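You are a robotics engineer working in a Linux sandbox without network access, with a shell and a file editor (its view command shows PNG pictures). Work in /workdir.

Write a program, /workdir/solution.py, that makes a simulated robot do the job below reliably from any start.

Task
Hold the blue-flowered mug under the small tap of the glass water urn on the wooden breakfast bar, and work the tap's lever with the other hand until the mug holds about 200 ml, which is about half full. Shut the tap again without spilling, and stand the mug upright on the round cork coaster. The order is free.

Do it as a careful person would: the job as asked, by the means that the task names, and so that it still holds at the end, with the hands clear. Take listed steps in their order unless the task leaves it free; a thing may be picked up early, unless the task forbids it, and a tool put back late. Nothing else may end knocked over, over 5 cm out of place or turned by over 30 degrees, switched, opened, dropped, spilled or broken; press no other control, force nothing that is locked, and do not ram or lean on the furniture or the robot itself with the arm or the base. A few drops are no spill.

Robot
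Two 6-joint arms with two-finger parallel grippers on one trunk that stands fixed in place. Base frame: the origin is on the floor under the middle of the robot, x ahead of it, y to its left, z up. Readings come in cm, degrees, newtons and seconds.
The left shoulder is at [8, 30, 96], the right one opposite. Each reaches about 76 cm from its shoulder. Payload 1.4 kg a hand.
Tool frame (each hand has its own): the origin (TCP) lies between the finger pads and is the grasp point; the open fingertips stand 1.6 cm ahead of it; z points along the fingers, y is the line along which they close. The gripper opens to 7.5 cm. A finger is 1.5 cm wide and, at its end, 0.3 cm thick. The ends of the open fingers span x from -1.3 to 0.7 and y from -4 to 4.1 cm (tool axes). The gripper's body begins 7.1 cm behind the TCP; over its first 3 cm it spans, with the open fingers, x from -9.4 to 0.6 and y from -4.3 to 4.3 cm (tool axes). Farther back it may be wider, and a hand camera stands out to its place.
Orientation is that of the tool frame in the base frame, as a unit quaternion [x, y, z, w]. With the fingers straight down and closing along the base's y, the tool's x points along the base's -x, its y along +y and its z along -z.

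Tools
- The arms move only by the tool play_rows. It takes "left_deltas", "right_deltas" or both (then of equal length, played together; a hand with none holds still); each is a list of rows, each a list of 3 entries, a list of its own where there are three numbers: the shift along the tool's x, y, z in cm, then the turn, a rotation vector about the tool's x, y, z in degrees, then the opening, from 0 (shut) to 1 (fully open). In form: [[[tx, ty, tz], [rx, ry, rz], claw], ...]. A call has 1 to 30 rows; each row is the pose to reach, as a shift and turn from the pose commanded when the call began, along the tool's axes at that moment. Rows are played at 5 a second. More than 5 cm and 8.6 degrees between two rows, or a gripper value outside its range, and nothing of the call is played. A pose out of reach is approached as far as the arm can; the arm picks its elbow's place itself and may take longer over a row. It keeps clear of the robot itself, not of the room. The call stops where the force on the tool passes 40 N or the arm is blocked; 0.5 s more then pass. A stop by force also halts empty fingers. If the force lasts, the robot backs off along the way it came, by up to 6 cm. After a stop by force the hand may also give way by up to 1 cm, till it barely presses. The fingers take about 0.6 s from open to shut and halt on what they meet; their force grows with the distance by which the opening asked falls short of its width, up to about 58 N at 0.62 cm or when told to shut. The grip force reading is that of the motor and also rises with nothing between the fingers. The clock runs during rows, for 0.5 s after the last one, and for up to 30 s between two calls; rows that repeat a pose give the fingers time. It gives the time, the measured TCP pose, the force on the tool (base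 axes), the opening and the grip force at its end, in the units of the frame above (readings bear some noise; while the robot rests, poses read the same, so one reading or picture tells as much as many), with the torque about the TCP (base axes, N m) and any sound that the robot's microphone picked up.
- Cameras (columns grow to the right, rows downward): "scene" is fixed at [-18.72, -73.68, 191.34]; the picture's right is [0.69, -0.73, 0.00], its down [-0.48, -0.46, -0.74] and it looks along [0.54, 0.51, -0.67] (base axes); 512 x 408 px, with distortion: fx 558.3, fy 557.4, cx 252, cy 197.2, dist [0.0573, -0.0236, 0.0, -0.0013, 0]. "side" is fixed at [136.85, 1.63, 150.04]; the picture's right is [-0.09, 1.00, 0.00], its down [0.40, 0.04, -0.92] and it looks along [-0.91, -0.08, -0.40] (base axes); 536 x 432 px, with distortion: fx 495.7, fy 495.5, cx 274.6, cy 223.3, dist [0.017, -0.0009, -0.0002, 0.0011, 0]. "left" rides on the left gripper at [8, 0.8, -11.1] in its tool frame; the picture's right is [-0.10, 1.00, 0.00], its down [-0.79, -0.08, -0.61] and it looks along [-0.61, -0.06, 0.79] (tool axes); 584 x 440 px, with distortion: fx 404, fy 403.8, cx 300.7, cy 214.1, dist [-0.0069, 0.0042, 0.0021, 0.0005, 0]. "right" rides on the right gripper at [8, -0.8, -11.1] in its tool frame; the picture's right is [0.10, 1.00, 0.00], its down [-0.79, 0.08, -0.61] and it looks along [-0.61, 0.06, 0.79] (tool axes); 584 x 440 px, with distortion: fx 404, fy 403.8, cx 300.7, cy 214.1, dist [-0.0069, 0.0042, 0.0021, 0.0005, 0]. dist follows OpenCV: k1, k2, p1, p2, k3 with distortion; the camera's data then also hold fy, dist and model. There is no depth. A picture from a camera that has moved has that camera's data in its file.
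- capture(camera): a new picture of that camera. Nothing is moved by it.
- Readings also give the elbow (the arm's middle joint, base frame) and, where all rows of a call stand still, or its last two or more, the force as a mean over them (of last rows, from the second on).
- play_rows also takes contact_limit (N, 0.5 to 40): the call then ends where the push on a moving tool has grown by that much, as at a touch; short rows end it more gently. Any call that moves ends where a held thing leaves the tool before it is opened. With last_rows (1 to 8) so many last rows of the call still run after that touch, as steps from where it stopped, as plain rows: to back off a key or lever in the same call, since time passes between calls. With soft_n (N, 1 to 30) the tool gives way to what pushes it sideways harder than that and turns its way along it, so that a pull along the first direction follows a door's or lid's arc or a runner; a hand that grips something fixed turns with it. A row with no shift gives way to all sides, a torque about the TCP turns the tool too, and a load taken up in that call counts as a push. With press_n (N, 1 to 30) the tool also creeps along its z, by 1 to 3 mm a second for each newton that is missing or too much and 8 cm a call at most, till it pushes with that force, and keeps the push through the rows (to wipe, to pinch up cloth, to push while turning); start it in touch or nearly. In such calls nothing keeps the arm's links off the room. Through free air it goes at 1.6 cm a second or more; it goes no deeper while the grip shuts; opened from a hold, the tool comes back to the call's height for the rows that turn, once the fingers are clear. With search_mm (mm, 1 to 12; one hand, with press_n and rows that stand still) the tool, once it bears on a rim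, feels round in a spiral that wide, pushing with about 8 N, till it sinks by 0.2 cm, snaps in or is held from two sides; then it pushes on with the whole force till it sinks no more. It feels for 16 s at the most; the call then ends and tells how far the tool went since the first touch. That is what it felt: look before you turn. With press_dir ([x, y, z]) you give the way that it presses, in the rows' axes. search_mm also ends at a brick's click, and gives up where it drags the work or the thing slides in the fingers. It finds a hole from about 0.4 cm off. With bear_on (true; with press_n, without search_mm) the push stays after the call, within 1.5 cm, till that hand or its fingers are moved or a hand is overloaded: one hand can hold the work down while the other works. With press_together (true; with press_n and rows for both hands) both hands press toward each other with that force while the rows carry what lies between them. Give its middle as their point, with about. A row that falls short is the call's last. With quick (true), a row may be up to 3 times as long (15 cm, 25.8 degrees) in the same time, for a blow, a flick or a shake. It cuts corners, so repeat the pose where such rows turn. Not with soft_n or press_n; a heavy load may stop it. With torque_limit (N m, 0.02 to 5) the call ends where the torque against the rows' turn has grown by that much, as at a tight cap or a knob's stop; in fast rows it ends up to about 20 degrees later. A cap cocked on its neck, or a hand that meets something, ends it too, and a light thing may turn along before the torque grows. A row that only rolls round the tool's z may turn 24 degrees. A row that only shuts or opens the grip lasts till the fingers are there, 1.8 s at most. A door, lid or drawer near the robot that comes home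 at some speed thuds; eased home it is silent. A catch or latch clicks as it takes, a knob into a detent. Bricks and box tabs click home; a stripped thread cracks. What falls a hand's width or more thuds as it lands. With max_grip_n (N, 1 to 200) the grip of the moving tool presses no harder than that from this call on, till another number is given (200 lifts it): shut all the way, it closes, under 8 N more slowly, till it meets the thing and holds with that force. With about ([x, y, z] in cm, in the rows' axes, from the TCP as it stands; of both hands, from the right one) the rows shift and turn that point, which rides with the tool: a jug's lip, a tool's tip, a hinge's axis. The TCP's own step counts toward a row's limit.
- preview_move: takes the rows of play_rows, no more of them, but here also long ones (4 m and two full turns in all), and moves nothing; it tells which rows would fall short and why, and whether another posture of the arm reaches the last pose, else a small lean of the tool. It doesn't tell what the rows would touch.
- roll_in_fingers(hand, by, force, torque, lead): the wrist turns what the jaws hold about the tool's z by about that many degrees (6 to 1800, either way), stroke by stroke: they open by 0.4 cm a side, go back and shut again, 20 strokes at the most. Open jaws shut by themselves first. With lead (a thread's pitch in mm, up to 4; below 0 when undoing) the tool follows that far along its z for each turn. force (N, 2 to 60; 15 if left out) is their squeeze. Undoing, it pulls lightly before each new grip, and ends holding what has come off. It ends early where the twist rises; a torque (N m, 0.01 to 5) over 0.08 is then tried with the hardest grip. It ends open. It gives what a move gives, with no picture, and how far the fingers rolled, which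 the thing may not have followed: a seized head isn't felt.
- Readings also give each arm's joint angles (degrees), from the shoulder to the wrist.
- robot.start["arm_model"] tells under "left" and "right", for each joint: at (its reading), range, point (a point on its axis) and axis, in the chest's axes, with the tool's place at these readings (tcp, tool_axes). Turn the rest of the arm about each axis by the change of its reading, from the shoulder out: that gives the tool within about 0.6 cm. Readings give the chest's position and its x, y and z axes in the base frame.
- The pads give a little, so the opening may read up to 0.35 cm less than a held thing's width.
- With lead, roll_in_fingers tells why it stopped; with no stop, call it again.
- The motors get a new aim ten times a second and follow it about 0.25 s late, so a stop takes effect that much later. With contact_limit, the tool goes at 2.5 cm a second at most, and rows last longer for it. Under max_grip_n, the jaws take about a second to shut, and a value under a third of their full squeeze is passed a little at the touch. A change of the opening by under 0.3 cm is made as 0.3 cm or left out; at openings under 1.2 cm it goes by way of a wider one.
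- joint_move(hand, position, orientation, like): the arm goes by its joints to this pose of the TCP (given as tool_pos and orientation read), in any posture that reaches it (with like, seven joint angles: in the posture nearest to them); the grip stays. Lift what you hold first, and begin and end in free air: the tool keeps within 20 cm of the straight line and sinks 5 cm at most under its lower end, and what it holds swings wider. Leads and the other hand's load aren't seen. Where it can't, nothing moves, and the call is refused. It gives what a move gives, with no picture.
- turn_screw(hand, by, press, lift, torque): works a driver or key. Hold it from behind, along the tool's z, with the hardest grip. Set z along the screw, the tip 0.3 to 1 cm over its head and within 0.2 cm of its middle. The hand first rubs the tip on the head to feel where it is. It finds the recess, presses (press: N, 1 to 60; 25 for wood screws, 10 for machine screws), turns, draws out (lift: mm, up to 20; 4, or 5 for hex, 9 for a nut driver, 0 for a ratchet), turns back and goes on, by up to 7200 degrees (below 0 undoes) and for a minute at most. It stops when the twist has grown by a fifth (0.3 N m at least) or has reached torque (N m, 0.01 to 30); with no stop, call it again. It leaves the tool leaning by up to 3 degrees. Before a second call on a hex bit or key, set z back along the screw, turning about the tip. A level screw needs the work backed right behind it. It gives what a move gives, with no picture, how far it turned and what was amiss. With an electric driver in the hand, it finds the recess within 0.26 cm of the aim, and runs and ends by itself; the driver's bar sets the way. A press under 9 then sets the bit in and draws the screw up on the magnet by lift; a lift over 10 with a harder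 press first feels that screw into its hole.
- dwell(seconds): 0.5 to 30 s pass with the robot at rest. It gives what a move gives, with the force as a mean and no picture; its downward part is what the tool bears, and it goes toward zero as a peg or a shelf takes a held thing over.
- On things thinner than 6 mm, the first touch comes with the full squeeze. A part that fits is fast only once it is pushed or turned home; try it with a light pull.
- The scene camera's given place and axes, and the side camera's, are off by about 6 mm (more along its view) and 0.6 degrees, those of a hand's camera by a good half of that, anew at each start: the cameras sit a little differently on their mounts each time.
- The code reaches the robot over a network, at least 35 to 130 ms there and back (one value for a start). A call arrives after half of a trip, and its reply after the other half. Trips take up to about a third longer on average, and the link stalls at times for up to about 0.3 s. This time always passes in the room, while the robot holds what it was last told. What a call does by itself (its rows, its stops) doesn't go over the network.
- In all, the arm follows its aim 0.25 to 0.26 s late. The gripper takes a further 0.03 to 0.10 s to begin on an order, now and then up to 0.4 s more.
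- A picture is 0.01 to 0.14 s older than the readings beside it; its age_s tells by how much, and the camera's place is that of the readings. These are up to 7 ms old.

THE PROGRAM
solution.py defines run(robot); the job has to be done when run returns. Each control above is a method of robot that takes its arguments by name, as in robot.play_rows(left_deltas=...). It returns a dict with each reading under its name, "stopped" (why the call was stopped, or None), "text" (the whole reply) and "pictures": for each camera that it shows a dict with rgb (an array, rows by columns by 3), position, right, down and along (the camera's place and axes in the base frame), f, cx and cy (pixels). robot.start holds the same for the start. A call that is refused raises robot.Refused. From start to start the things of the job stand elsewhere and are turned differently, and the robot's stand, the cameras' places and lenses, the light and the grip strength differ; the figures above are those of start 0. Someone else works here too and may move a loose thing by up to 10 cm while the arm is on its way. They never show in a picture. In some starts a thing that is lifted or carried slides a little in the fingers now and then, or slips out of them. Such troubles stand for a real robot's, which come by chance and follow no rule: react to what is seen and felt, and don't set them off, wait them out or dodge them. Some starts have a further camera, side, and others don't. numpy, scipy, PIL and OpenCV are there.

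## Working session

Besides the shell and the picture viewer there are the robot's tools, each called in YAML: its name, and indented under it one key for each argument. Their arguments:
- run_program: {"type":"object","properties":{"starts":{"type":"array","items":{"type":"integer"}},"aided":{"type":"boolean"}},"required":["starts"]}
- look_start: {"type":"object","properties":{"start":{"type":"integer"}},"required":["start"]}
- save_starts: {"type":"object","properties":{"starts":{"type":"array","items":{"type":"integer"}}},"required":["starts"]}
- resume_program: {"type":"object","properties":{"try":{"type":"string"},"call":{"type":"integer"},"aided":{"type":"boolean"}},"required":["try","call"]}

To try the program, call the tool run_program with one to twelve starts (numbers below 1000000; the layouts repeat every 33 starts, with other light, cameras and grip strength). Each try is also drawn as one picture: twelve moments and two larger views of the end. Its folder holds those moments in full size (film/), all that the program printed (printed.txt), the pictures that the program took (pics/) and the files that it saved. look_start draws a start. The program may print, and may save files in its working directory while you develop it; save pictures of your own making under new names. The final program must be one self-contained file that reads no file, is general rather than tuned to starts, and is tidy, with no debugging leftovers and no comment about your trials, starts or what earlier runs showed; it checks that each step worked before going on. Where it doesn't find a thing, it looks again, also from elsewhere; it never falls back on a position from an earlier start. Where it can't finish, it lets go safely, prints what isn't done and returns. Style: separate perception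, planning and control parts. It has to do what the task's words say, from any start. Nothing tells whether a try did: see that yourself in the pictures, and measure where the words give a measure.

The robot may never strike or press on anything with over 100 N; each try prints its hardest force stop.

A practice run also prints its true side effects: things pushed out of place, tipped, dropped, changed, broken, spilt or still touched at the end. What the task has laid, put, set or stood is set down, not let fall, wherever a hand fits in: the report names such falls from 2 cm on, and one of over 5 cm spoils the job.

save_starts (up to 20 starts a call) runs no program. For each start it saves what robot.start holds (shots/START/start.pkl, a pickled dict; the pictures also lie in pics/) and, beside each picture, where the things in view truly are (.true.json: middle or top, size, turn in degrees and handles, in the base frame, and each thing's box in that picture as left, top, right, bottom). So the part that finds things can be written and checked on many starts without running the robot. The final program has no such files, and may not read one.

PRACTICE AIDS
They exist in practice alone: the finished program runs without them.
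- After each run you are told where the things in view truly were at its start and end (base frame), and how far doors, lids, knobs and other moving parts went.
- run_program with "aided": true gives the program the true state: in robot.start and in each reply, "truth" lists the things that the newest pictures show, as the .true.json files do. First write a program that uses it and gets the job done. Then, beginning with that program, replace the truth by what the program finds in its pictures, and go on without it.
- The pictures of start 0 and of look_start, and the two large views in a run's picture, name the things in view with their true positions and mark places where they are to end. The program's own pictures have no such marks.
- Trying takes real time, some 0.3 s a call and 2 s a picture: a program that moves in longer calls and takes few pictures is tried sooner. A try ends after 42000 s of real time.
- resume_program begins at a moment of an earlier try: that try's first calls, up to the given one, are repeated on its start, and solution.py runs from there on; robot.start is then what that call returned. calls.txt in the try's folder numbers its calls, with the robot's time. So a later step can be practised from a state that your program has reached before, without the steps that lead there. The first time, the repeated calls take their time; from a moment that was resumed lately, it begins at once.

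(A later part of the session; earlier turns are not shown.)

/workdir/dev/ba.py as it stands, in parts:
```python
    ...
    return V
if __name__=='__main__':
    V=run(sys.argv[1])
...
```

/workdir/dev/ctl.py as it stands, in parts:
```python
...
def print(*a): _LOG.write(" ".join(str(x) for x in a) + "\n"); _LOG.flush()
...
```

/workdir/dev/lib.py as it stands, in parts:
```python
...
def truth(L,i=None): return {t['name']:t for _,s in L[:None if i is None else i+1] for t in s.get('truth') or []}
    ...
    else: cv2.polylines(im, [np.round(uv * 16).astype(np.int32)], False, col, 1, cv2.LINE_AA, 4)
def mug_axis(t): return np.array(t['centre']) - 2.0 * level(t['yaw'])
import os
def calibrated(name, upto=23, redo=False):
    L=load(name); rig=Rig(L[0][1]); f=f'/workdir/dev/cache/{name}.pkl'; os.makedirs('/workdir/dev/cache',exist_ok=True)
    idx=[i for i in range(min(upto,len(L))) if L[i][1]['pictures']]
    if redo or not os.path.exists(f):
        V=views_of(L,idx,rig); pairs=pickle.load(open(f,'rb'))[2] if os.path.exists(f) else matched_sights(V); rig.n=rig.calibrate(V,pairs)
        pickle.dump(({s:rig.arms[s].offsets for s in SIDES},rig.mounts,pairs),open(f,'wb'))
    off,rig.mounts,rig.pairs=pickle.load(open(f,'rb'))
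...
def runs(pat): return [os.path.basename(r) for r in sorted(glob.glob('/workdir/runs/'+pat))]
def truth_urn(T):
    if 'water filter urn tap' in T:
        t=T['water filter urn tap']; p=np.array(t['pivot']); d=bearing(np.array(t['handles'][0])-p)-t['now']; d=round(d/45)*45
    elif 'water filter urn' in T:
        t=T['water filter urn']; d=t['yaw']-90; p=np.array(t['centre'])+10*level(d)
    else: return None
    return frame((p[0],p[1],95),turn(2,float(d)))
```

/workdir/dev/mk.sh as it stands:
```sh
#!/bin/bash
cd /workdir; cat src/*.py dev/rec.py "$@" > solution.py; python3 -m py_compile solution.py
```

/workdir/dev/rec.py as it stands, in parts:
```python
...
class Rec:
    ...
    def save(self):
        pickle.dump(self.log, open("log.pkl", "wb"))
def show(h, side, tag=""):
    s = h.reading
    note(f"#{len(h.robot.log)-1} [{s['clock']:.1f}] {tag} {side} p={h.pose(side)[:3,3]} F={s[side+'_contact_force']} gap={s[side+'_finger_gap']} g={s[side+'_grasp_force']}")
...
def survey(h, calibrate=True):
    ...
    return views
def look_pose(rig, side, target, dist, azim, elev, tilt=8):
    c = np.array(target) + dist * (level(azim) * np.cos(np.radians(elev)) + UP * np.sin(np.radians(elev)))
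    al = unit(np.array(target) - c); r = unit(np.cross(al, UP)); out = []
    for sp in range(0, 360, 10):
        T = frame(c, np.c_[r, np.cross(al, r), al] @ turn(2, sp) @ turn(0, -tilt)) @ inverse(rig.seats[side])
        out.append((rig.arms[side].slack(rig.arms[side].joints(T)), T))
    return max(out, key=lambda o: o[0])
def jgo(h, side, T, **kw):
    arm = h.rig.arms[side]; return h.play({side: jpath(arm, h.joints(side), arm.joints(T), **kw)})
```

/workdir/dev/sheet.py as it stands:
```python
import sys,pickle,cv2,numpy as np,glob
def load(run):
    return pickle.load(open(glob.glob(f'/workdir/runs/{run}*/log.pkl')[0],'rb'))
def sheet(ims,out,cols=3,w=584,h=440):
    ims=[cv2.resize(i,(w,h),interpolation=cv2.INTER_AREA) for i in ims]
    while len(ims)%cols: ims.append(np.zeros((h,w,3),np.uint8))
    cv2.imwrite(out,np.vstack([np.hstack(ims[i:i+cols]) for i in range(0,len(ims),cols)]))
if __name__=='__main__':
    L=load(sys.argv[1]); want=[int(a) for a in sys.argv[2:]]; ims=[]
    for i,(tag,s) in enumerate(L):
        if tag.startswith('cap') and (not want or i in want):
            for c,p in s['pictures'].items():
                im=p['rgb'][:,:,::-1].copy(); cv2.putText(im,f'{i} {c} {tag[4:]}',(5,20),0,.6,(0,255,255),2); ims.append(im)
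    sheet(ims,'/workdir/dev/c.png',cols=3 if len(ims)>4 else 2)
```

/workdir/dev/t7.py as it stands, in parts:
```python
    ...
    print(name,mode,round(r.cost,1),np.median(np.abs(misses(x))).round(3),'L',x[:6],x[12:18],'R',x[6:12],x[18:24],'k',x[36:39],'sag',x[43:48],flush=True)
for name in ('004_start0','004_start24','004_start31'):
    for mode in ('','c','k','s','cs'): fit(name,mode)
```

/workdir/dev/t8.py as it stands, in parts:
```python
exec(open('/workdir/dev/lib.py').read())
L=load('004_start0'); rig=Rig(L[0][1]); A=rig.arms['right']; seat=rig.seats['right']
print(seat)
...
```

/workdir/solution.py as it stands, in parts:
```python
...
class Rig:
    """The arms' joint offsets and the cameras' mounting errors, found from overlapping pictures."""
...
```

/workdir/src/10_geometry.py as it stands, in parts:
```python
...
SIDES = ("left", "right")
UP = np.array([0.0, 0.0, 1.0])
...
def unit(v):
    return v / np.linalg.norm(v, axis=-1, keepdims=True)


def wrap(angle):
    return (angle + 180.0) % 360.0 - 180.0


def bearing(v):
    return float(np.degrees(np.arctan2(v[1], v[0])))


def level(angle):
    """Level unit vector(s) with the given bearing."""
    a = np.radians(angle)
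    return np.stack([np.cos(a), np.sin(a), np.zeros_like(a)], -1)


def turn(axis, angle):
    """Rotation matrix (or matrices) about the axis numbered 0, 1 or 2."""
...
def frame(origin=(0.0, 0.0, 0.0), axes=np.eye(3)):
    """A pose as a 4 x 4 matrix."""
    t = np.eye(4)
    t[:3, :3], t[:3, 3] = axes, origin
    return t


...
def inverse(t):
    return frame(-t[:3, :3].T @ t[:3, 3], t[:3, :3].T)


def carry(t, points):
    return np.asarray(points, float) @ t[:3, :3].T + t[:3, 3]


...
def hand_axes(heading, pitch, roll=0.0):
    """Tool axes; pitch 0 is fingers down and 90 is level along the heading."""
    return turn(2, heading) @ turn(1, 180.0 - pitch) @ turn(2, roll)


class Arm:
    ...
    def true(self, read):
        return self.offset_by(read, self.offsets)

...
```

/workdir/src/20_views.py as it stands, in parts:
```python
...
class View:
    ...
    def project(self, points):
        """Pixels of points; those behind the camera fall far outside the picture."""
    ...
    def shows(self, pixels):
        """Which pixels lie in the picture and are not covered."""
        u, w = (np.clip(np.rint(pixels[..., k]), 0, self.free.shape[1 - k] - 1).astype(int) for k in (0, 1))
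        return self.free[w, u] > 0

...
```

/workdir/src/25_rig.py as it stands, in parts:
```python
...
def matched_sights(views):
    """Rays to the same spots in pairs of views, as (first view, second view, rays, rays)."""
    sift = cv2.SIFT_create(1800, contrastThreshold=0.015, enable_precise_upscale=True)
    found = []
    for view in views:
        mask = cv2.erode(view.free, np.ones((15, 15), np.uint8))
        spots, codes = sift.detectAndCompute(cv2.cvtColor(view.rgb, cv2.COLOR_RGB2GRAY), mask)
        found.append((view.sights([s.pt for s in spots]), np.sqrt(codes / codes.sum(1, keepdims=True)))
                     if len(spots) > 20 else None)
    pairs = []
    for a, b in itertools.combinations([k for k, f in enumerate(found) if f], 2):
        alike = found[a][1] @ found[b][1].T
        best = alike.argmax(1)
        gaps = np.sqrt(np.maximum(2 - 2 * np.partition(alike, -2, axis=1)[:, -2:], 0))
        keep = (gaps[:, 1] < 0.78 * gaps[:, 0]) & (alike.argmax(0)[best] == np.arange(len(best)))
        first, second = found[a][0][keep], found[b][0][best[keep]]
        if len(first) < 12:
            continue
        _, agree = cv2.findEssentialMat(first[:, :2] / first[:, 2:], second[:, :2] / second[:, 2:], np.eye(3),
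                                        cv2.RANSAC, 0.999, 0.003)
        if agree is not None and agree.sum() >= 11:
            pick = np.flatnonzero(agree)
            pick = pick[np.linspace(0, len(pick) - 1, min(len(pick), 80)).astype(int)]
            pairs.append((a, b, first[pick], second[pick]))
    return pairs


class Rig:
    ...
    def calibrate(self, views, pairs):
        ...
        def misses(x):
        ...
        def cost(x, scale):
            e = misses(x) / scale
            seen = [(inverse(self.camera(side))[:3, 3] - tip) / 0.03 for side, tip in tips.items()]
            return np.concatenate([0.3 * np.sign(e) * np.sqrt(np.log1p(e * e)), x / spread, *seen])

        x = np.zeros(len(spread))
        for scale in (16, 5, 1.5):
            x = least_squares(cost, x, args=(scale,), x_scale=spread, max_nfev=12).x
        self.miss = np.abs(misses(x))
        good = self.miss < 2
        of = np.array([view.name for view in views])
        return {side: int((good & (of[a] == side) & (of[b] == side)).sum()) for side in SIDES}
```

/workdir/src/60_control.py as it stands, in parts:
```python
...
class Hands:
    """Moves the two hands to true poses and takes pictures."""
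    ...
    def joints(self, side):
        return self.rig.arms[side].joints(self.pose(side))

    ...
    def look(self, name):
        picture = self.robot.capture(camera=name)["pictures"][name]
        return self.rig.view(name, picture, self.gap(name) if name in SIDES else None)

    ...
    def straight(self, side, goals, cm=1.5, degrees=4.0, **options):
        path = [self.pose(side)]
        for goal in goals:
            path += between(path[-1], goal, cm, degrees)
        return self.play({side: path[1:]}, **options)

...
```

View /workdir/dev/c.png

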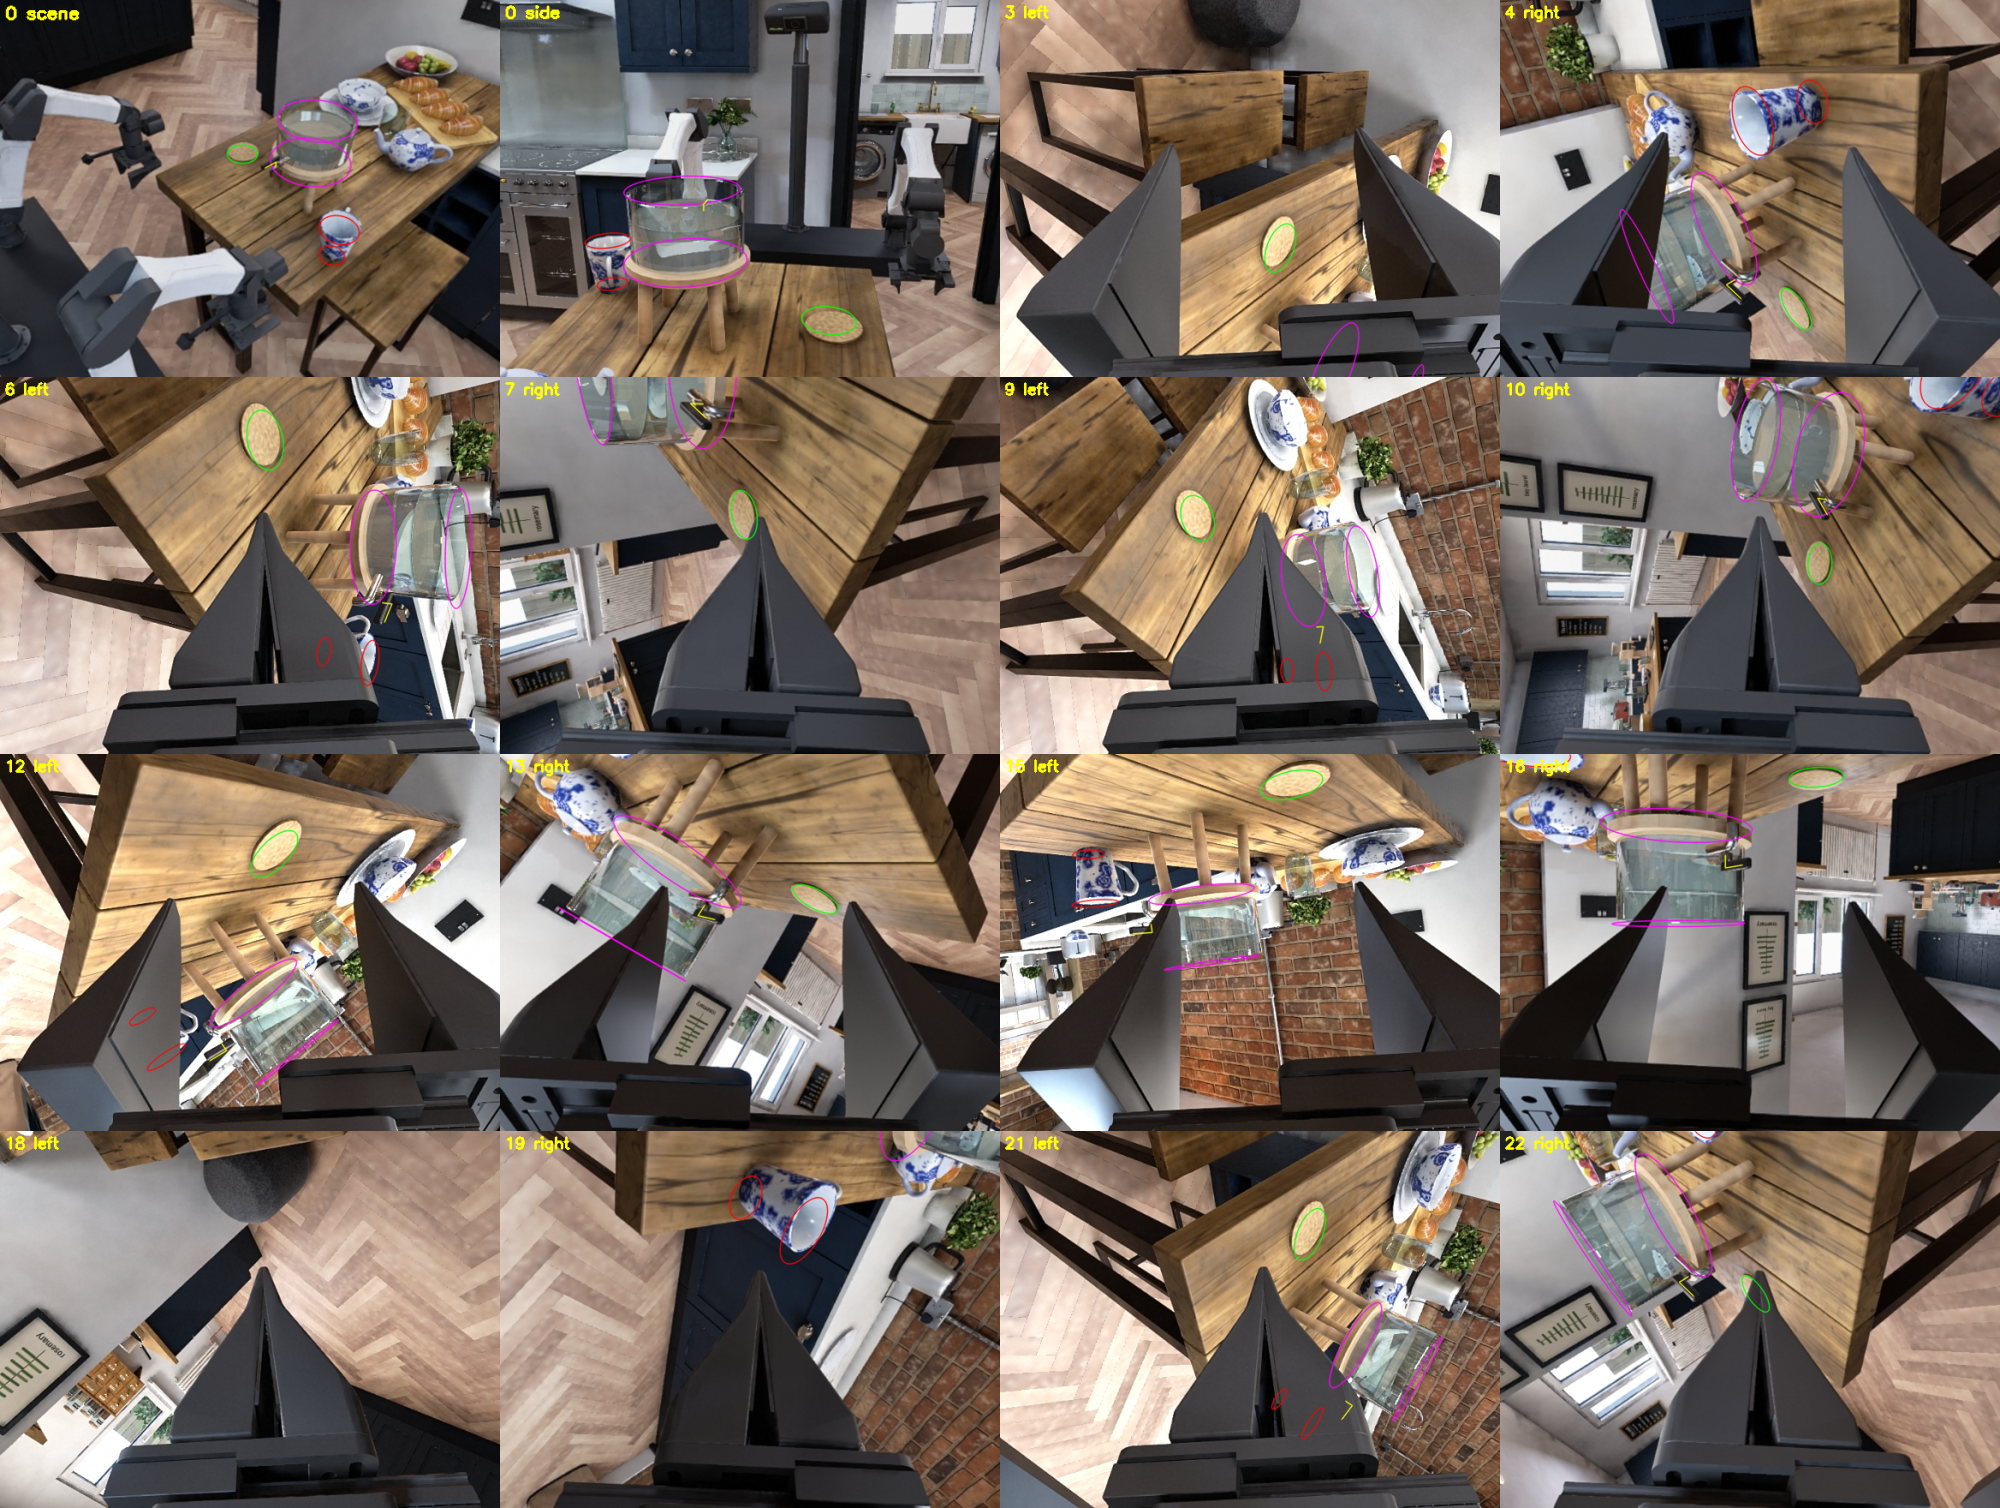

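```bash
cd /workdir; cat > dev/t13.py <<'EOF'
exec(open('/workdir/dev/lib.py').read())
LAY={}
for s in range(33):
    T={}
    for f in glob.glob(f'/workdir/shots/{s}/pics/*.true.json'):
        T.update({t['name']:t for t in json.load(open(f))['things']})
    for r in runs('00[3-9]_start*'):
        if int(r.split('start')[1])%33==s and urn_missing(T) if False else (int(r.split('start')[1])%33==s and truth_urn(T) is None): T={**truth(load(r)),**T}
    U=truth_urn(T); t=T.get('floral mug'); c=T.get('cork coaster')
    m=mug_axis(t) if t else None
    LAY[s]=(m,t['yaw'] if t else None,U,np.array(c['centre']) if c else None)
    SL,SR=np.array([8,30]),np.array([8,-30]); d=lambda p,S: np.linalg.norm(p[:2]-S)
    if U is None or m is None or c is None: print(s,'missing',U is None,m is None,c is None); continue
    f=carry(U,(3.2,0,0)); c=np.array(c['centre'])
    print(f"{s:2d} mug {m[0]:5.1f},{m[1]:5.1f} yaw {t['yaw']:5.0f} rel {wrap(t['yaw']-bearing(SR-m[:2])):5.0f} L{d(m,SL):3.0f} R{d(m,SR):3.0f} | fill {f[0]:5.1f},{f[1]:5.1f} dir {bearing(U[:3,0]):4.0f} L{d(f,SL):3.0f} R{d(f,SR):3.0f} | coaster {c[0]:5.1f},{c[1]:5.1f} L{d(c,SL):3.0f} R{d(c,SR):3.0f} | mug in urn frame {carry(inverse(U),m)[:2]} coaster {carry(inverse(U),c)[:2]}")
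pickle.dump(LAY,open('/workdir/dev/layouts.pkl','wb'))
L=load('005_start33'); rig=Rig(L[0][1]); print(rig.arms['left'].limits, rig.arms['left'].tool, rig.arms['left'].base, rig.arms['left'].jut)
EOF
python3 dev/t13.py
```

```text
 0 mug  60.5,-32.4 yaw    22 rel  -155 L 82 R 53 | fill  56.3,-13.4 dir  180 L 65 R 51 | coaster  69.8, 10.4 L 65 R 74 | mug in urn frame [-1.05 19.05] coaster [-10.3 -23.8]
 1 mug  50.7,-21.0 yaw    46 rel  -146 L 67 R 44 | fill  59.1,  1.0 dir  180 L 59 R 60 | coaster  51.1, 13.4 L 46 R 61 | mug in urn frame [11.59 22.04] coaster [ 11.2 -12.4]
 2 mug  60.5,-30.6 yaw   133 rel   -46 L 80 R 52 | fill  52.2, -9.0 dir  180 L 59 R 49 | coaster  60.2,  8.3 L 57 R 65 | mug in urn frame [-5.06 21.56] coaster [ -4.8 -17.3]
 3 mug  60.3,-24.6 yaw   156 rel   -30 L 76 R 53 | fill  61.3,  1.1 dir  180 L 61 R 62 | coaster  64.4, 19.6 L 57 R 75 | mug in urn frame [ 4.17 25.71] coaster [  0.1 -18.5]
 4 mug  62.7,-14.4 yaw  -141 rel    23 L 70 R 57 | fill  56.3, 11.8 dir  180 L 52 R 64 | coaster  48.9, 24.3 L 41 R 68 | mug in urn frame [-3.15 26.24] coaster [ 10.6 -12.5]
 5 mug  60.0,-19.2 yaw    97 rel   -95 L 72 R 53 | fill  47.4,  1.0 dir  180 L 49 R 50 | coaster  55.4, 21.9 L 48 R 70 | mug in urn frame [-9.44 20.19] coaster [ -4.8 -20.9]
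 6 mug  66.6,-26.5 yaw  -167 rel    10 L 81 R 59 | fill  61.3, -9.9 dir  180 L 67 R 57 | coaster  74.9, 15.4 L 68 R 81 | mug in urn frame [-2.15 16.55] coaster [-10.4 -25.3]
 7 mug  67.0,-23.1 yaw   159 rel   -28 L 79 R 59 | fill  65.6, -4.0 dir  180 L 67 R 63 | coaster  67.0, 14.7 L 61 R 74 | mug in urn frame [ 1.83 19.12] coaster [  1.8 -18.7]
 8 mug  55.0,-31.6 yaw   -33 rel   149 L 78 R 47 | fill  59.2, -6.2 dir  135 L 63 R 56 | coaster  75.3, 12.9 L 69 R 80 | mug in urn frame [-11.76  20.92] coaster [  5.37 -24.89]
 9 mug  58.1,-21.4 yaw   -47 rel   123 L 72 R 51 | fill  60.3, -4.0 dir  180 L 62 R 58 | coaster  63.1, 14.1 L 57 R 71 | mug in urn frame [ 5.36 17.44] coaster [  0.4 -18.1]
10 mug  69.1, -2.0 yaw    22 rel   177 L 69 R 67 | fill  56.3, 16.5 dir  180 L 50 R 67 | coaster  68.5, 35.4 L 61 R 89 | mug in urn frame [-9.65 18.55] coaster [ -9.  -18.9]
11 mug  59.6,-22.3 yaw   -70 rel   102 L 73 R 52 | fill  64.8, -4.0 dir  180 L 66 R 62 | coaster  74.1, 18.5 L 67 R 82 | mug in urn frame [ 8.38 18.32] coaster [ -6.1 -22.5]
12 mug  64.6,-40.5 yaw   -30 rel   161 L 90 R 58 | fill  53.0,-19.0 dir  180 L 67 R 46 | coaster  63.7, -1.5 L 64 R 63 | mug in urn frame [-8.37 21.5 ] coaster [ -7.5 -17.5]
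13 mug  63.6,-17.8 yaw   147 rel   -45 L 73 R 57 | fill  61.3,  1.5 dir  180 L 60 R 62 | coaster  54.6, 11.2 L 50 R 62 | mug in urn frame [ 0.92 19.29] coaster [ 9.9 -9.7]
14 mug  62.4,-20.6 yaw  -178 rel    -8 L 74 R 55 | fill  47.4,  1.0 dir  180 L 49 R 50 | coaster  53.8, 23.6 L 46 R 71 | mug in urn frame [-11.8   21.63] coaster [ -3.2 -22.6]
15 missing True False False
16 mug  49.9,-15.1 yaw    -4 rel   156 L 62 R 44 | fill  46.5,  1.0 dir  180 L 48 R 49 | coaster  54.0, 19.7 L 47 R 68 | mug in urn frame [-0.2  16.06] coaster [ -4.3 -18.7]
17 mug  49.2,-23.3 yaw     8 rel   179 L 67 R 42 | fill  56.3, -3.3 dir  180 L 59 R 55 | coaster  49.5, 13.9 L 45 R 60 | mug in urn frame [10.28 19.98] coaster [ 10.  -17.2]
18 mug  51.0,-27.1 yaw    -2 rel   174 L 72 R 43 | fill  57.2,  0.7 dir  135 L 57 R 58 | coaster  70.9, 17.1 L 64 R 79 | mug in urn frame [-12.04  24.06] coaster [  5.16 -21.28]
19 mug  36.9,-18.2 yaw   -38 rel   120 L 56 R 31 | fill  51.3, -7.2 dir  135 L 57 R 49 | coaster  68.7, 12.0 L 63 R 74 | mug in urn frame [ 5.56 17.92] coaster [  4.42 -25.88]
20 mug  60.7,-22.0 yaw  -149 rel    22 L 74 R 53 | fill  50.1, -4.0 dir  180 L 54 R 49 | coaster  52.6, 14.6 L 47 R 63 | mug in urn frame [-7.41 17.97] coaster [  0.7 -18.6]
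21 missing True False False
22 mug  61.8,-14.7 yaw   167 rel   -29 L 70 R 56 | fill  53.0,  6.0 dir  180 L 51 R 58 | coaster  53.3, 23.7 L 46 R 70 | mug in urn frame [-5.65 20.75] coaster [  2.9 -17.7]
23 mug  65.2,-27.2 yaw   -77 rel   100 L 81 R 57 | fill  50.8, -9.0 dir  180 L 58 R 48 | coaster  54.4, 11.7 L 50 R 62 | mug in urn frame [-11.15  18.15] coaster [ -0.4 -20.7]
24 mug  63.9,-21.9 yaw   166 rel   -22 L 76 R 57 | fill  59.3,  1.0 dir  180 L 59 R 60 | coaster  71.8, 22.4 L 64 R 83 | mug in urn frame [-1.44 22.88] coaster [ -9.3 -21.4]
25 mug  56.4,-18.2 yaw   -26 rel   140 L 68 R 50 | fill  46.4,  1.0 dir  180 L 48 R 49 | coaster  53.2, 18.9 L 47 R 67 | mug in urn frame [-6.8  19.22] coaster [ -3.6 -17.9]
26 mug  53.7,-29.3 yaw    10 rel  -171 L 75 R 46 | fill  56.3, -1.9 dir  180 L 58 R 56 | coaster  64.4, 14.9 L 58 R 72 | mug in urn frame [ 5.77 27.45] coaster [ -4.9 -16.8]
27 mug  52.2,-32.9 yaw   118 rel   -58 L 77 R 44 | fill  55.5, -4.6 dir  135 L 59 R 54 | coaster  71.3,  7.9 L 67 R 74 | mug in urn frame [-14.43  22.29] coaster [  0.92 -20.01]
28 mug  65.4,-20.4 yaw   174 rel   -15 L 76 R 58 | fill  50.0, -4.0 dir  180 L 54 R 49 | coaster  57.4, 17.0 L 51 R 68 | mug in urn frame [-12.19  16.41] coaster [ -4.2 -21. ]
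29 mug  62.7,-27.5 yaw  -107 rel    70 L 79 R 55 | fill  55.6, -9.0 dir  180 L 62 R 52 | coaster  70.8,  9.9 L 66 R 74 | mug in urn frame [-3.88 18.49] coaster [-12.  -18.9]
30 mug  54.3,-28.9 yaw   180 rel    -1 L 75 R 46 | fill  56.3, -7.5 dir  180 L 61 R 53 | coaster  58.4, 12.7 L 53 R 66 | mug in urn frame [ 5.2 21.4] coaster [  1.1 -20.2]
31 mug  68.8,-30.3 yaw   -78 rel   102 L 86 R 61 | fill  56.3, -1.6 dir  180 L 58 R 56 | coaster  49.2, 12.8 L 45 R 59 | mug in urn frame [-9.28 28.74] coaster [ 10.3 -14.4]
32 missing True False False
[[-148.    148.  ]
 [ -88.    118.  ]
 [ -11.76  161.24]
 [ -74.25  101.75]
 [ -88.     88.  ]
 [-118.    118.  ]] [ 4.4   0.   16.63] [ 6.   29.99 96.  ] 2.000099997500125
```

```bash
cd /workdir; cat > dev/t14.py <<'EOF'
exec(open('/workdir/dev/lib.py').read())
def rectify(v,origin,ex,ey,xr,yr,k=40):
    xs=np.arange(xr[0],xr[1],1/k); ys=np.arange(yr[1],yr[0],-1/k)
    P=origin+xs[None,:,None]*ex+ys[:,None,None]*ey; uv=v.project(P).astype(np.float32)
    im=cv2.remap(v.rgb[:,:,::-1],uv[...,0],uv[...,1],cv2.INTER_CUBIC)
    for x in range(int(np.ceil(xr[0])),int(xr[1])+1):
        for y in range(int(np.ceil(yr[0])),int(yr[1])+1):
            cv2.circle(im,(int((x-xr[0])*k),int((yr[1]-y)*k)),2 if x%5 or y%5 else 4,(0,0,255) if x and y else (0,255,0),-1)
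    return im
if __name__=='__main__':
  ims=[]
  for name in ['004_start24','004_start0','004_start31']:
    L,rig,V=calibrated(name,upto=200); T=truth(L); t=T['floral mug']; m=mug_axis(t); m[2]=95; ex=level(t['yaw'])
    sc=[]
    for v in V:
        d=v.eye-(m+5*UP); side=abs(unit(d)@np.cross(ex,UP)); ok=v.shows(v.project(m+np.array([[0,0,0],[0,0,10]])+np.array([[0],[0]])*ex)).all() and v.shows(v.project(m+5*UP+7*ex))
        if ok: sc.append((side/np.linalg.norm(d)**.5,v,side,np.linalg.norm(d)))
    sc.sort(key=lambda s:-s[0])
    for _,v,sd,d in sc[:3]:
        im=rectify(v,m,ex,UP,(-6,10),(-2,12)); cv2.putText(im,f'{name} {v.i} {sd:.2f} {d:.0f}',(5,20),0,.6,(0,255,255),2); ims.append(im)
  sheet(ims,'/workdir/dev/c.png',cols=3,w=640,h=560)
EOF
python3 dev/t14.py
```

```text
/workdir/src/10_geometry.py:28: RuntimeWarning: invalid value encountered in divide
  return v / np.linalg.norm(v, axis=-1, keepdims=True)
Traceback (most recent call last):
  File "/workdir/dev/t14.py", line 13, in <module>
    L,rig,V=calibrated(name,upto=200); T=truth(L); t=T['floral mug']; m=mug_axis(t); m[2]=95; ex=level(t['yaw'])
            ~~~~~~~~~~^^^^^^^^^^^^^^^
  File "<string>", line 30, in calibrated
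  File "/workdir/src/25_rig.py", line 118, in calibrate
    x = least_squares(cost, x, args=(scale,), x_scale=spread, max_nfev=12).x
        ~~~~~~~~~~~~~^^^^^^^^^^^^^^^^^^^^^^^^^^^^^^^^^^^^^^^^^^^^^^^^^^^^^
ValueError: Residuals are not finite in the initial point.
```

View /workdir/dev/c.png

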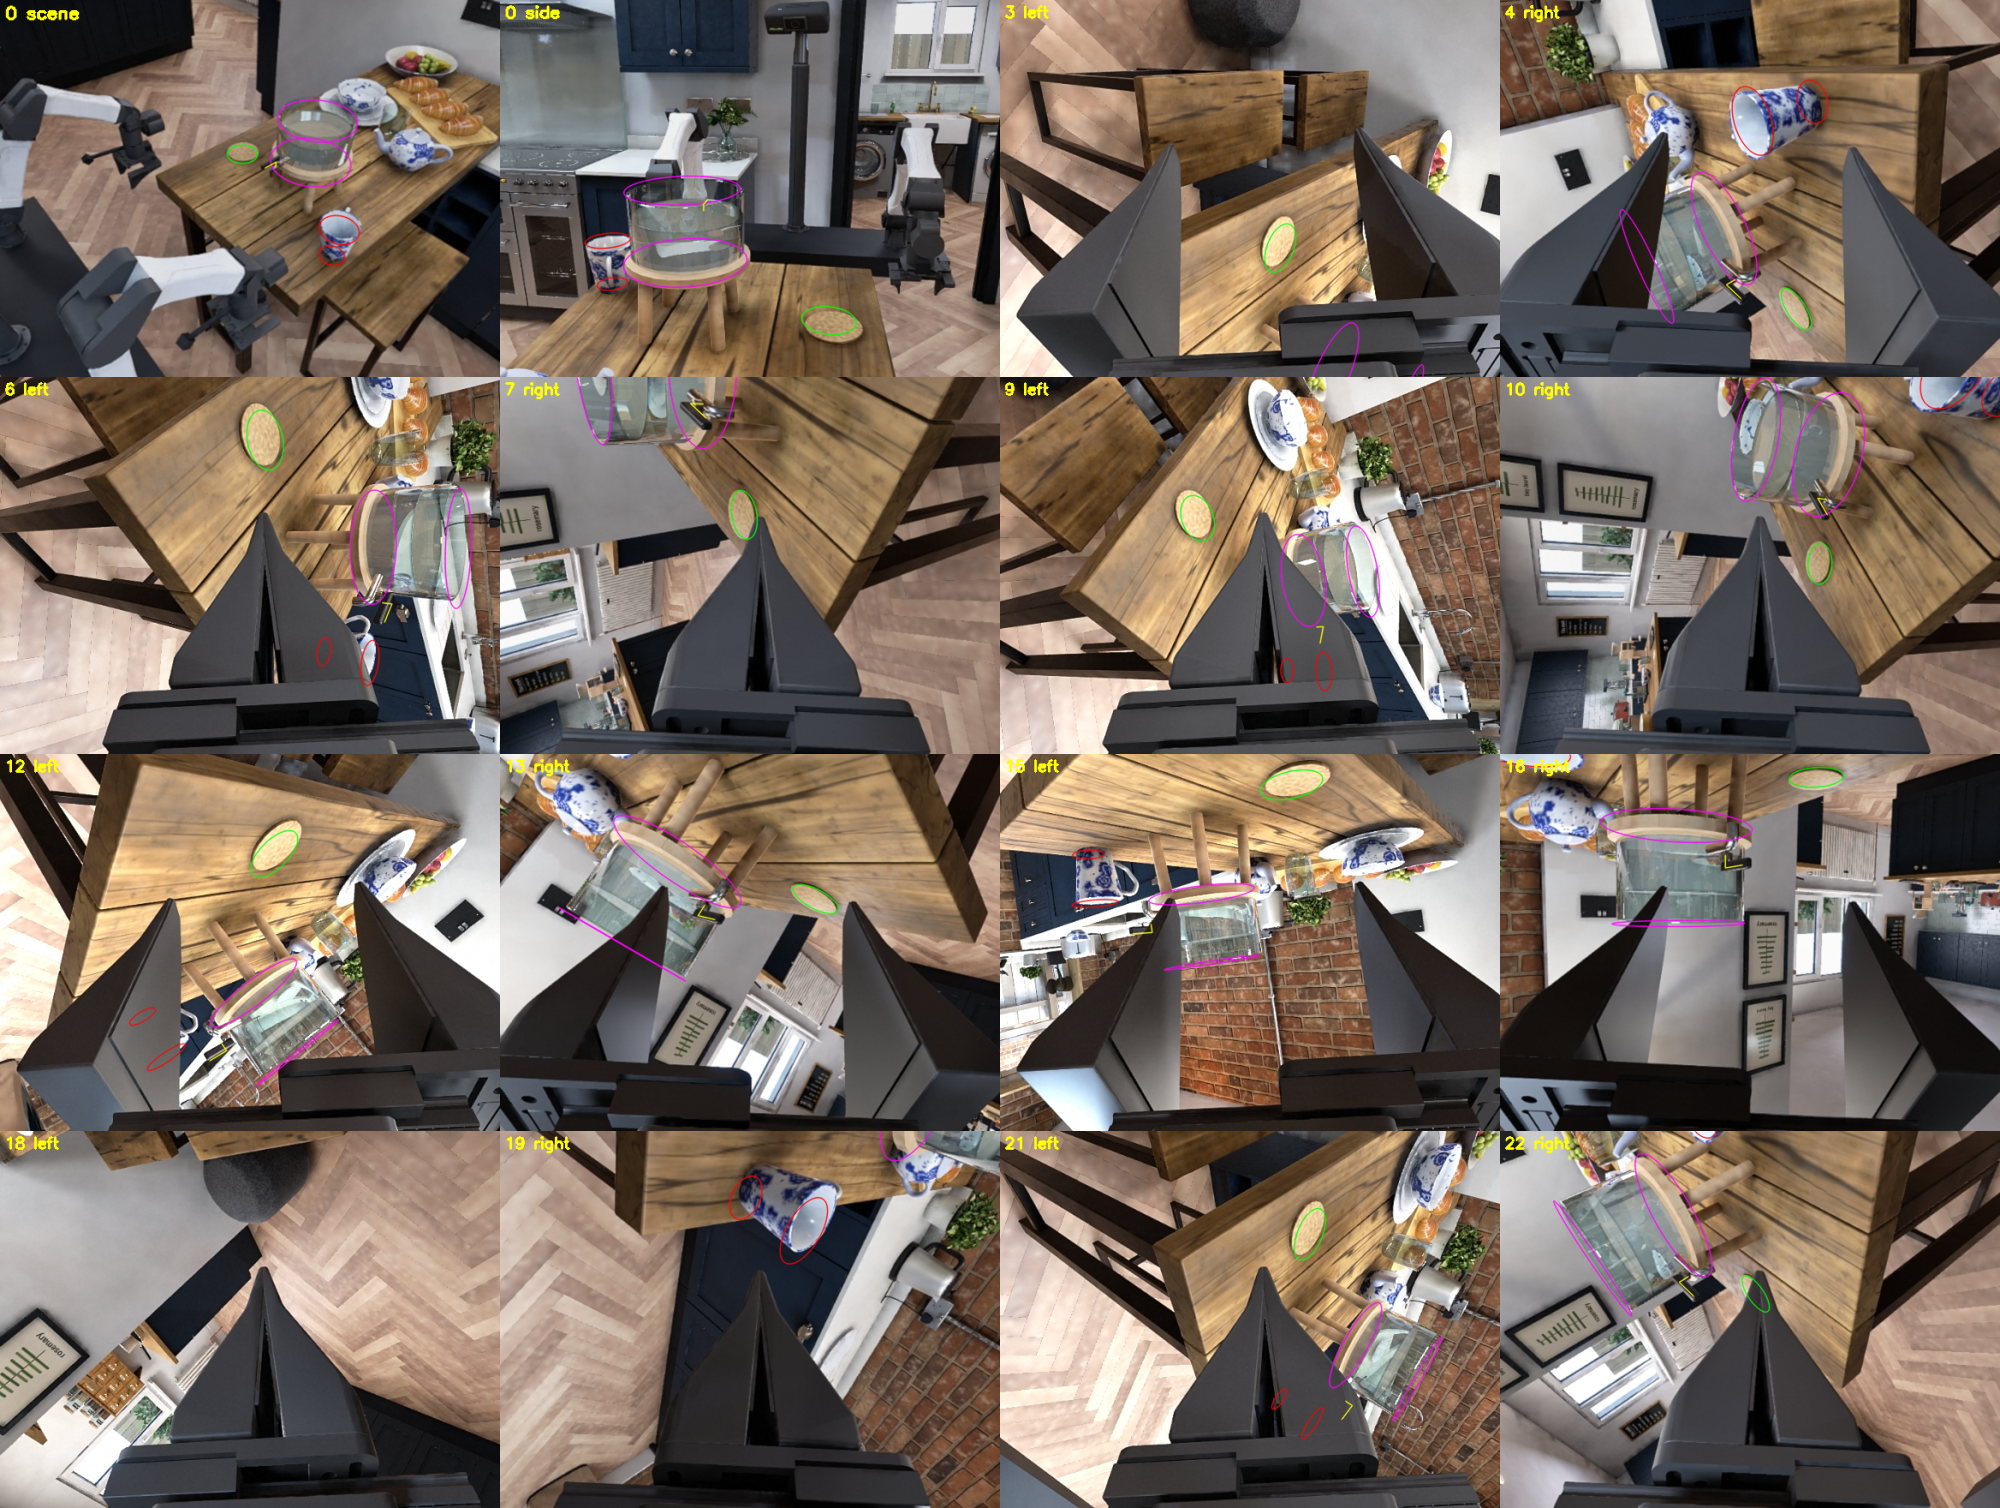

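```bash
cd /workdir; python3 - <<'EOF'
p='src/25_rig.py'; s=open(p).read()
s=s.replace("""        alike = found[a][1] @ found[b][1].T
""","""        if np.linalg.norm(views[a].eye - views[b].eye) < 2:
            continue
        alike = found[a][1] @ found[b][1].T
""").replace("""        self.miss = np.abs(misses(x))
        good = self.miss < 2
""","""        good = np.abs(misses(x)) < 2
""")
open(p,'w').write(s)
p='dev/rec.py'; s=open(p).read()
s+='''def mug_axis(t): return np.array(t['centre']) - 2.0 * level(t['yaw'])
def truth_urn(T):
    if 'water filter urn tap' in T:
        t=T['water filter urn tap']; p=np.array(t['pivot']); d=bearing(np.array(t['handles'][0])-p)-t['now']; d=round(d/45)*45
    else:
        t=T['water filter urn']; d=t['yaw']-90; p=np.array(t['centre'])+10*level(d)
    return frame((p[0],p[1],95),turn(2,float(d)))
'''
open(p,'w').write(s)
EOF
cat > dev/t15.py <<'EOF'
exec(open('/workdir/dev/lib.py').read())
src=open('/workdir/dev/rec.py').read(); exec(src[src.index('def look_pose'):src.index('def jgo')])
L,rig,V=calibrated('005_start36'); T=truth(L); U=truth_urn(T); m=mug_axis(T['floral mug'])
tap=carry(U,(1,0,16))
for side,tg,d,az,el in [('right',tap,20,-110,10),('right',tap,20,-110,35),('right',tap,20,-140,50),('right',tap,20,180,20),('right',tap,22,-160,65),('right',tap,22,-100,5),('right',tap,22,-95,20),('left',tap,20,110,10),('left',tap,20,110,35),('left',tap,20,140,55),('left',tap,22,95,15),
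   ('right',m,26,-115,20),('right',m,26,-115,35),('right',m,26,-130,20),('right',m,26,170,20),('right',m,24,180,50),('right',m,24,180,70)]:
    s,P=look_pose(rig,side,tg,d,az,el); print(side,d,az,el,round(s),P[:3,3],rig.arms[side].joints(P))
EOF
python3 dev/t15.py
```

```text
right 20 -110 10 34 [ 59.88  -4.18 112.33] [ 25.98  19.65  75.1    9.43  13.44 -84.12]
right 20 -110 35 15 [ 60.2   -3.26 114.6 ] [  28.74   27.72   47.7    44.75    5.45 -106.79]
right 20 -140 50 3 [ 59.    -0.89 115.31] [  38.67   34.31   38.64   50.9   -24.44 -118.82]
right 20 180 20 21 [ 57.74  -0.4  113.73] [23.6  27.07 50.93 39.24  7.15 84.85]
right 22 -160 65 -19 [ 58.72   0.17 117.96] [  40.24   64.87  -29.45   98.83  -29.75 -133.36]
right 22 -100 5 36 [ 60.49  -6.79 111.96] [ 18.25  19.43  79.49   2.2   31.6  -84.09]
right 22 -95 20 21 [ 61.23  -6.49 114.07] [  18.12   25.31   55.31   36.05   32.04 -101.1 ]
left 20 110 10 35 [ 60.     6.53 112.47] [-23.03  17.67  77.54   8.94 -16.31  84.73]
left 20 110 35 13 [ 60.42   5.4  114.99] [-26.96  32.16  34.62  58.    -5.45  99.41]
left 20 140 55 0 [ 59.41   2.81 115.92] [-36.5   37.03  29.13  61.88  22.67 120.38]
left 22 95 15 23 [ 61.37   9.03 113.53] [-14.26  22.27  64.21  26.31 -37.58  97.69]
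right 26 -115 20 29 [ 54.42 -34.28 105.16] [-12.97  12.12  76.19  50.86  37.7  -93.45]
right 26 -115 35 24 [ 55.15 -32.72 107.9 ] [ -5.65  18.51  56.35  70.2   21.83 -97.04]
right 26 -130 20 41 [ 52.12 -32.42 105.16] [ -5.74   2.08  89.41  38.64  21.75 -75.5 ]
right 26 170 20 47 [ 48.95 -24.   105.02] [ -5.13  -2.76 101.17  26.17  21.56  65.06]
right 24 180 50 31 [ 53.22 -23.12 107.54] [ 26.69  20.68  69.66  53.8  -46.53 -82.79]
right 24 180 70 15 [ 55.78 -23.41 109.35] [  22.64   25.82   52.73   71.85  -35.55 -107.18]
```

```bash
cd /workdir; cat > dev/e4.py <<'EOF'
def run(robot):
    robot = Rec(robot); h = Hands(robot, Rig(robot.start)); rig = h.rig
    try:
        survey(h)
        T = robot.truth; U = truth_urn(T); m = mug_axis(T['floral mug']); tap = carry(U, (1, 0, 16))
        h.claw = dict.fromkeys(SIDES, 0.0)
        def back(P, cm=8): return P @ frame((0, 0, -cm))
        for side,tg,d,az,el in [('left',tap,23,110,10),('left',tap,23,110,35),('left',tap,24,95,15),('left',tap,24,150,30),('left',None,0,0,0),
              ('right',tap,23,-110,10),('right',tap,23,-110,35),('right',tap,23,-140,40),('right',tap,24,-100,5),('right',tap,24,-95,20),('right',tap,24,-170,15),('right',None,0,0,0),
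              ('right',m,28,-115,22),('right',m,28,-115,35),('right',m,28,-130,22),('right',m,27,180,50),('right',m,27,180,70),('right',None,0,0,0)]:
            if tg is None:
                sg = 1 if side == 'left' else -1
                P = frame((34, 34 * sg, 118), hand_axes(-15 * sg, 50, 75 * sg)); jgo(h, side, P); continue
            s, P = look_pose(rig, side, tg, d, az, el, tilt=12)
            jgo(h, side, back(P, 6)); h.straight(side, [P]); h.look(side); show(h, side, f'{d} {az} {el}')
            h.straight(side, [back(P, 6)])
    finally:
        robot.save()
EOF
dev/mk.sh dev/e4.py
```

```text
(no output)
```

run_program:
  starts: [36]
  aided: true

```text
start 36: the program ran to its end; ended at 129 s after 85 calls; force stops 0; side effects: none; picture: runs/007_start36/film.png
truly, at the start (base frame, cm): floral mug middle [58.5, -23.8, 100.0], turned 156.0 degrees; cork coaster middle [64.4, 19.6, 95.3], turned -172.0 degrees
truly, at the end (base frame, cm): floral mug middle [66.9, -19.8, 100.0], turned 162.0 degrees; cork coaster middle [64.4, 19.6, 95.3], turned -172.0 degrees; water filter urn tap middle [62.9, 1.1, 113.1], turned to 0.0 degrees (shut 0.0, open 80.0)
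truly, parts that move: water filter urn tap turns from 0 (shut) to 80 (open) degrees: 0 at the start, 0 to 0 on the way, 0 at the end
```

```bash
cd /workdir; cat runs/007_start36/out.txt; python3 - <<'EOF'
exec(open('/workdir/dev/lib.py').read())
L=load('007_start36')
prev=None
for i,(t,s) in enumerate(L):
    for x in s.get('truth') or []:
        if x['name']=='floral mug' and x['centre']!=prev: print(i,t,s.get('clock'),x['centre'],x['yaw']); prev=x['centre']
print([i for i,(t,s) in enumerate(L) if t.startswith('cap') and i>22])
import subprocess
subprocess.run(['python3','dev/sheet.py','007_start36']+[str(i) for i,(t,s) in enumerate(L) if t.startswith('cap') and i>22])
EOF
```

```text
{'left': 773, 'right': 1014} [array([-0.08,  0.36,  0.19,  2.28,  1.72,  2.44]), array([ 0.58,  0.18,  0.02, -0.58,  0.1 , -4.11])] {'scene': array([-0.24, -0.37, -0.03, -0.03,  0.11,  0.04]), 'right': array([ 0.07, -0.12, -0.16,  0.29, -0.29,  0.53]), 'left': array([-0.08,  0.12,  0.04,  0.32,  0.2 , -0.39]), 'side': array([0., 0., 0., 0., 0., 0.])}
#25 [40.0] 23 110 10 left p=[ 57.93   8.93 112.46] F=[-7.4, 2.8, -3.0] gap=0.0 g=35.0
#29 [44.8] 23 110 35 left p=[ 58.54   7.57 116.57] F=[-8.5, 5.0, -7.0] gap=0.0 g=33.8
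#33 [49.8] 24 95 15 left p=[ 59.87  11.03 115.58] F=[1.8, 0.6, 1.6] gap=0.0 g=34.3
#37 [55.4] 24 150 30 left p=[ 53.74   4.   116.81] F=[-8.4, 6.2, -5.6] gap=0.0 g=34.8
#42 [65.3] 23 -110 10 right p=[ 57.76  -6.8  112.66] F=[-5.7, -2.2, -1.6] gap=0.0 g=38.6
#46 [70.0] 23 -110 35 right p=[ 58.36  -5.55 116.31] F=[-7.9, -3.6, -4.2] gap=0.0 g=38.7
#50 [74.6] 23 -140 40 right p=[ 55.88  -2.16 115.82] F=[-5.0, -3.1, -2.3] gap=0.0 g=38.8
#54 [80.5] 24 -100 5 right p=[ 58.54  -9.01 112.65] F=[-5.4, -2.6, -2.2] gap=0.0 g=38.9
#58 [84.7] 24 -95 20 right p=[ 59.92  -8.62 114.92] F=[-8.9, -2.6, -4.0] gap=0.0 g=38.6
#62 [94.3] 24 -170 15 right p=[ 53.6   -3.15 115.04] F=[-5.7, -3.3, -2.6] gap=0.0 g=38.2
#67 [105.5] 28 -115 22 right p=[ 53.29 -35.32 107.83] F=[-0.2, -0.7, 1.6] gap=0.0 g=38.2
#71 [109.6] 28 -115 35 right p=[ 53.78 -33.7  110.68] F=[3.4, -1.5, 3.7] gap=0.0 g=38.9
#75 [114.1] 28 -130 22 right p=[ 50.2  -33.34 107.65] F=[-1.5, -0.7, 1.8] gap=0.0 g=38.6
#79 [120.1] 27 180 50 right p=[ 50.79 -22.03 110.3 ] F=[-0.1, -1.2, 1.8] gap=0.0 g=38.3
#83 [124.8] 27 180 70 right p=[ 54.09 -22.67 112.12] F=[-1.2, 0.8, 0.8] gap=0.0 g=38.5
0 start 0.0 [58.5, -23.8, 100.0] 156.0
66 play_rows 105.5 [58.7, -23.6, 100.0] 156.0
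67 cap: None [59.8, -23.1, 100.0] 155.0
68 play_rows 107.0 [66.9, -19.8, 100.0] 162.0
[25, 29, 33, 37, 42, 46, 50, 54, 58, 62, 67, 71, 75, 79, 83]
```

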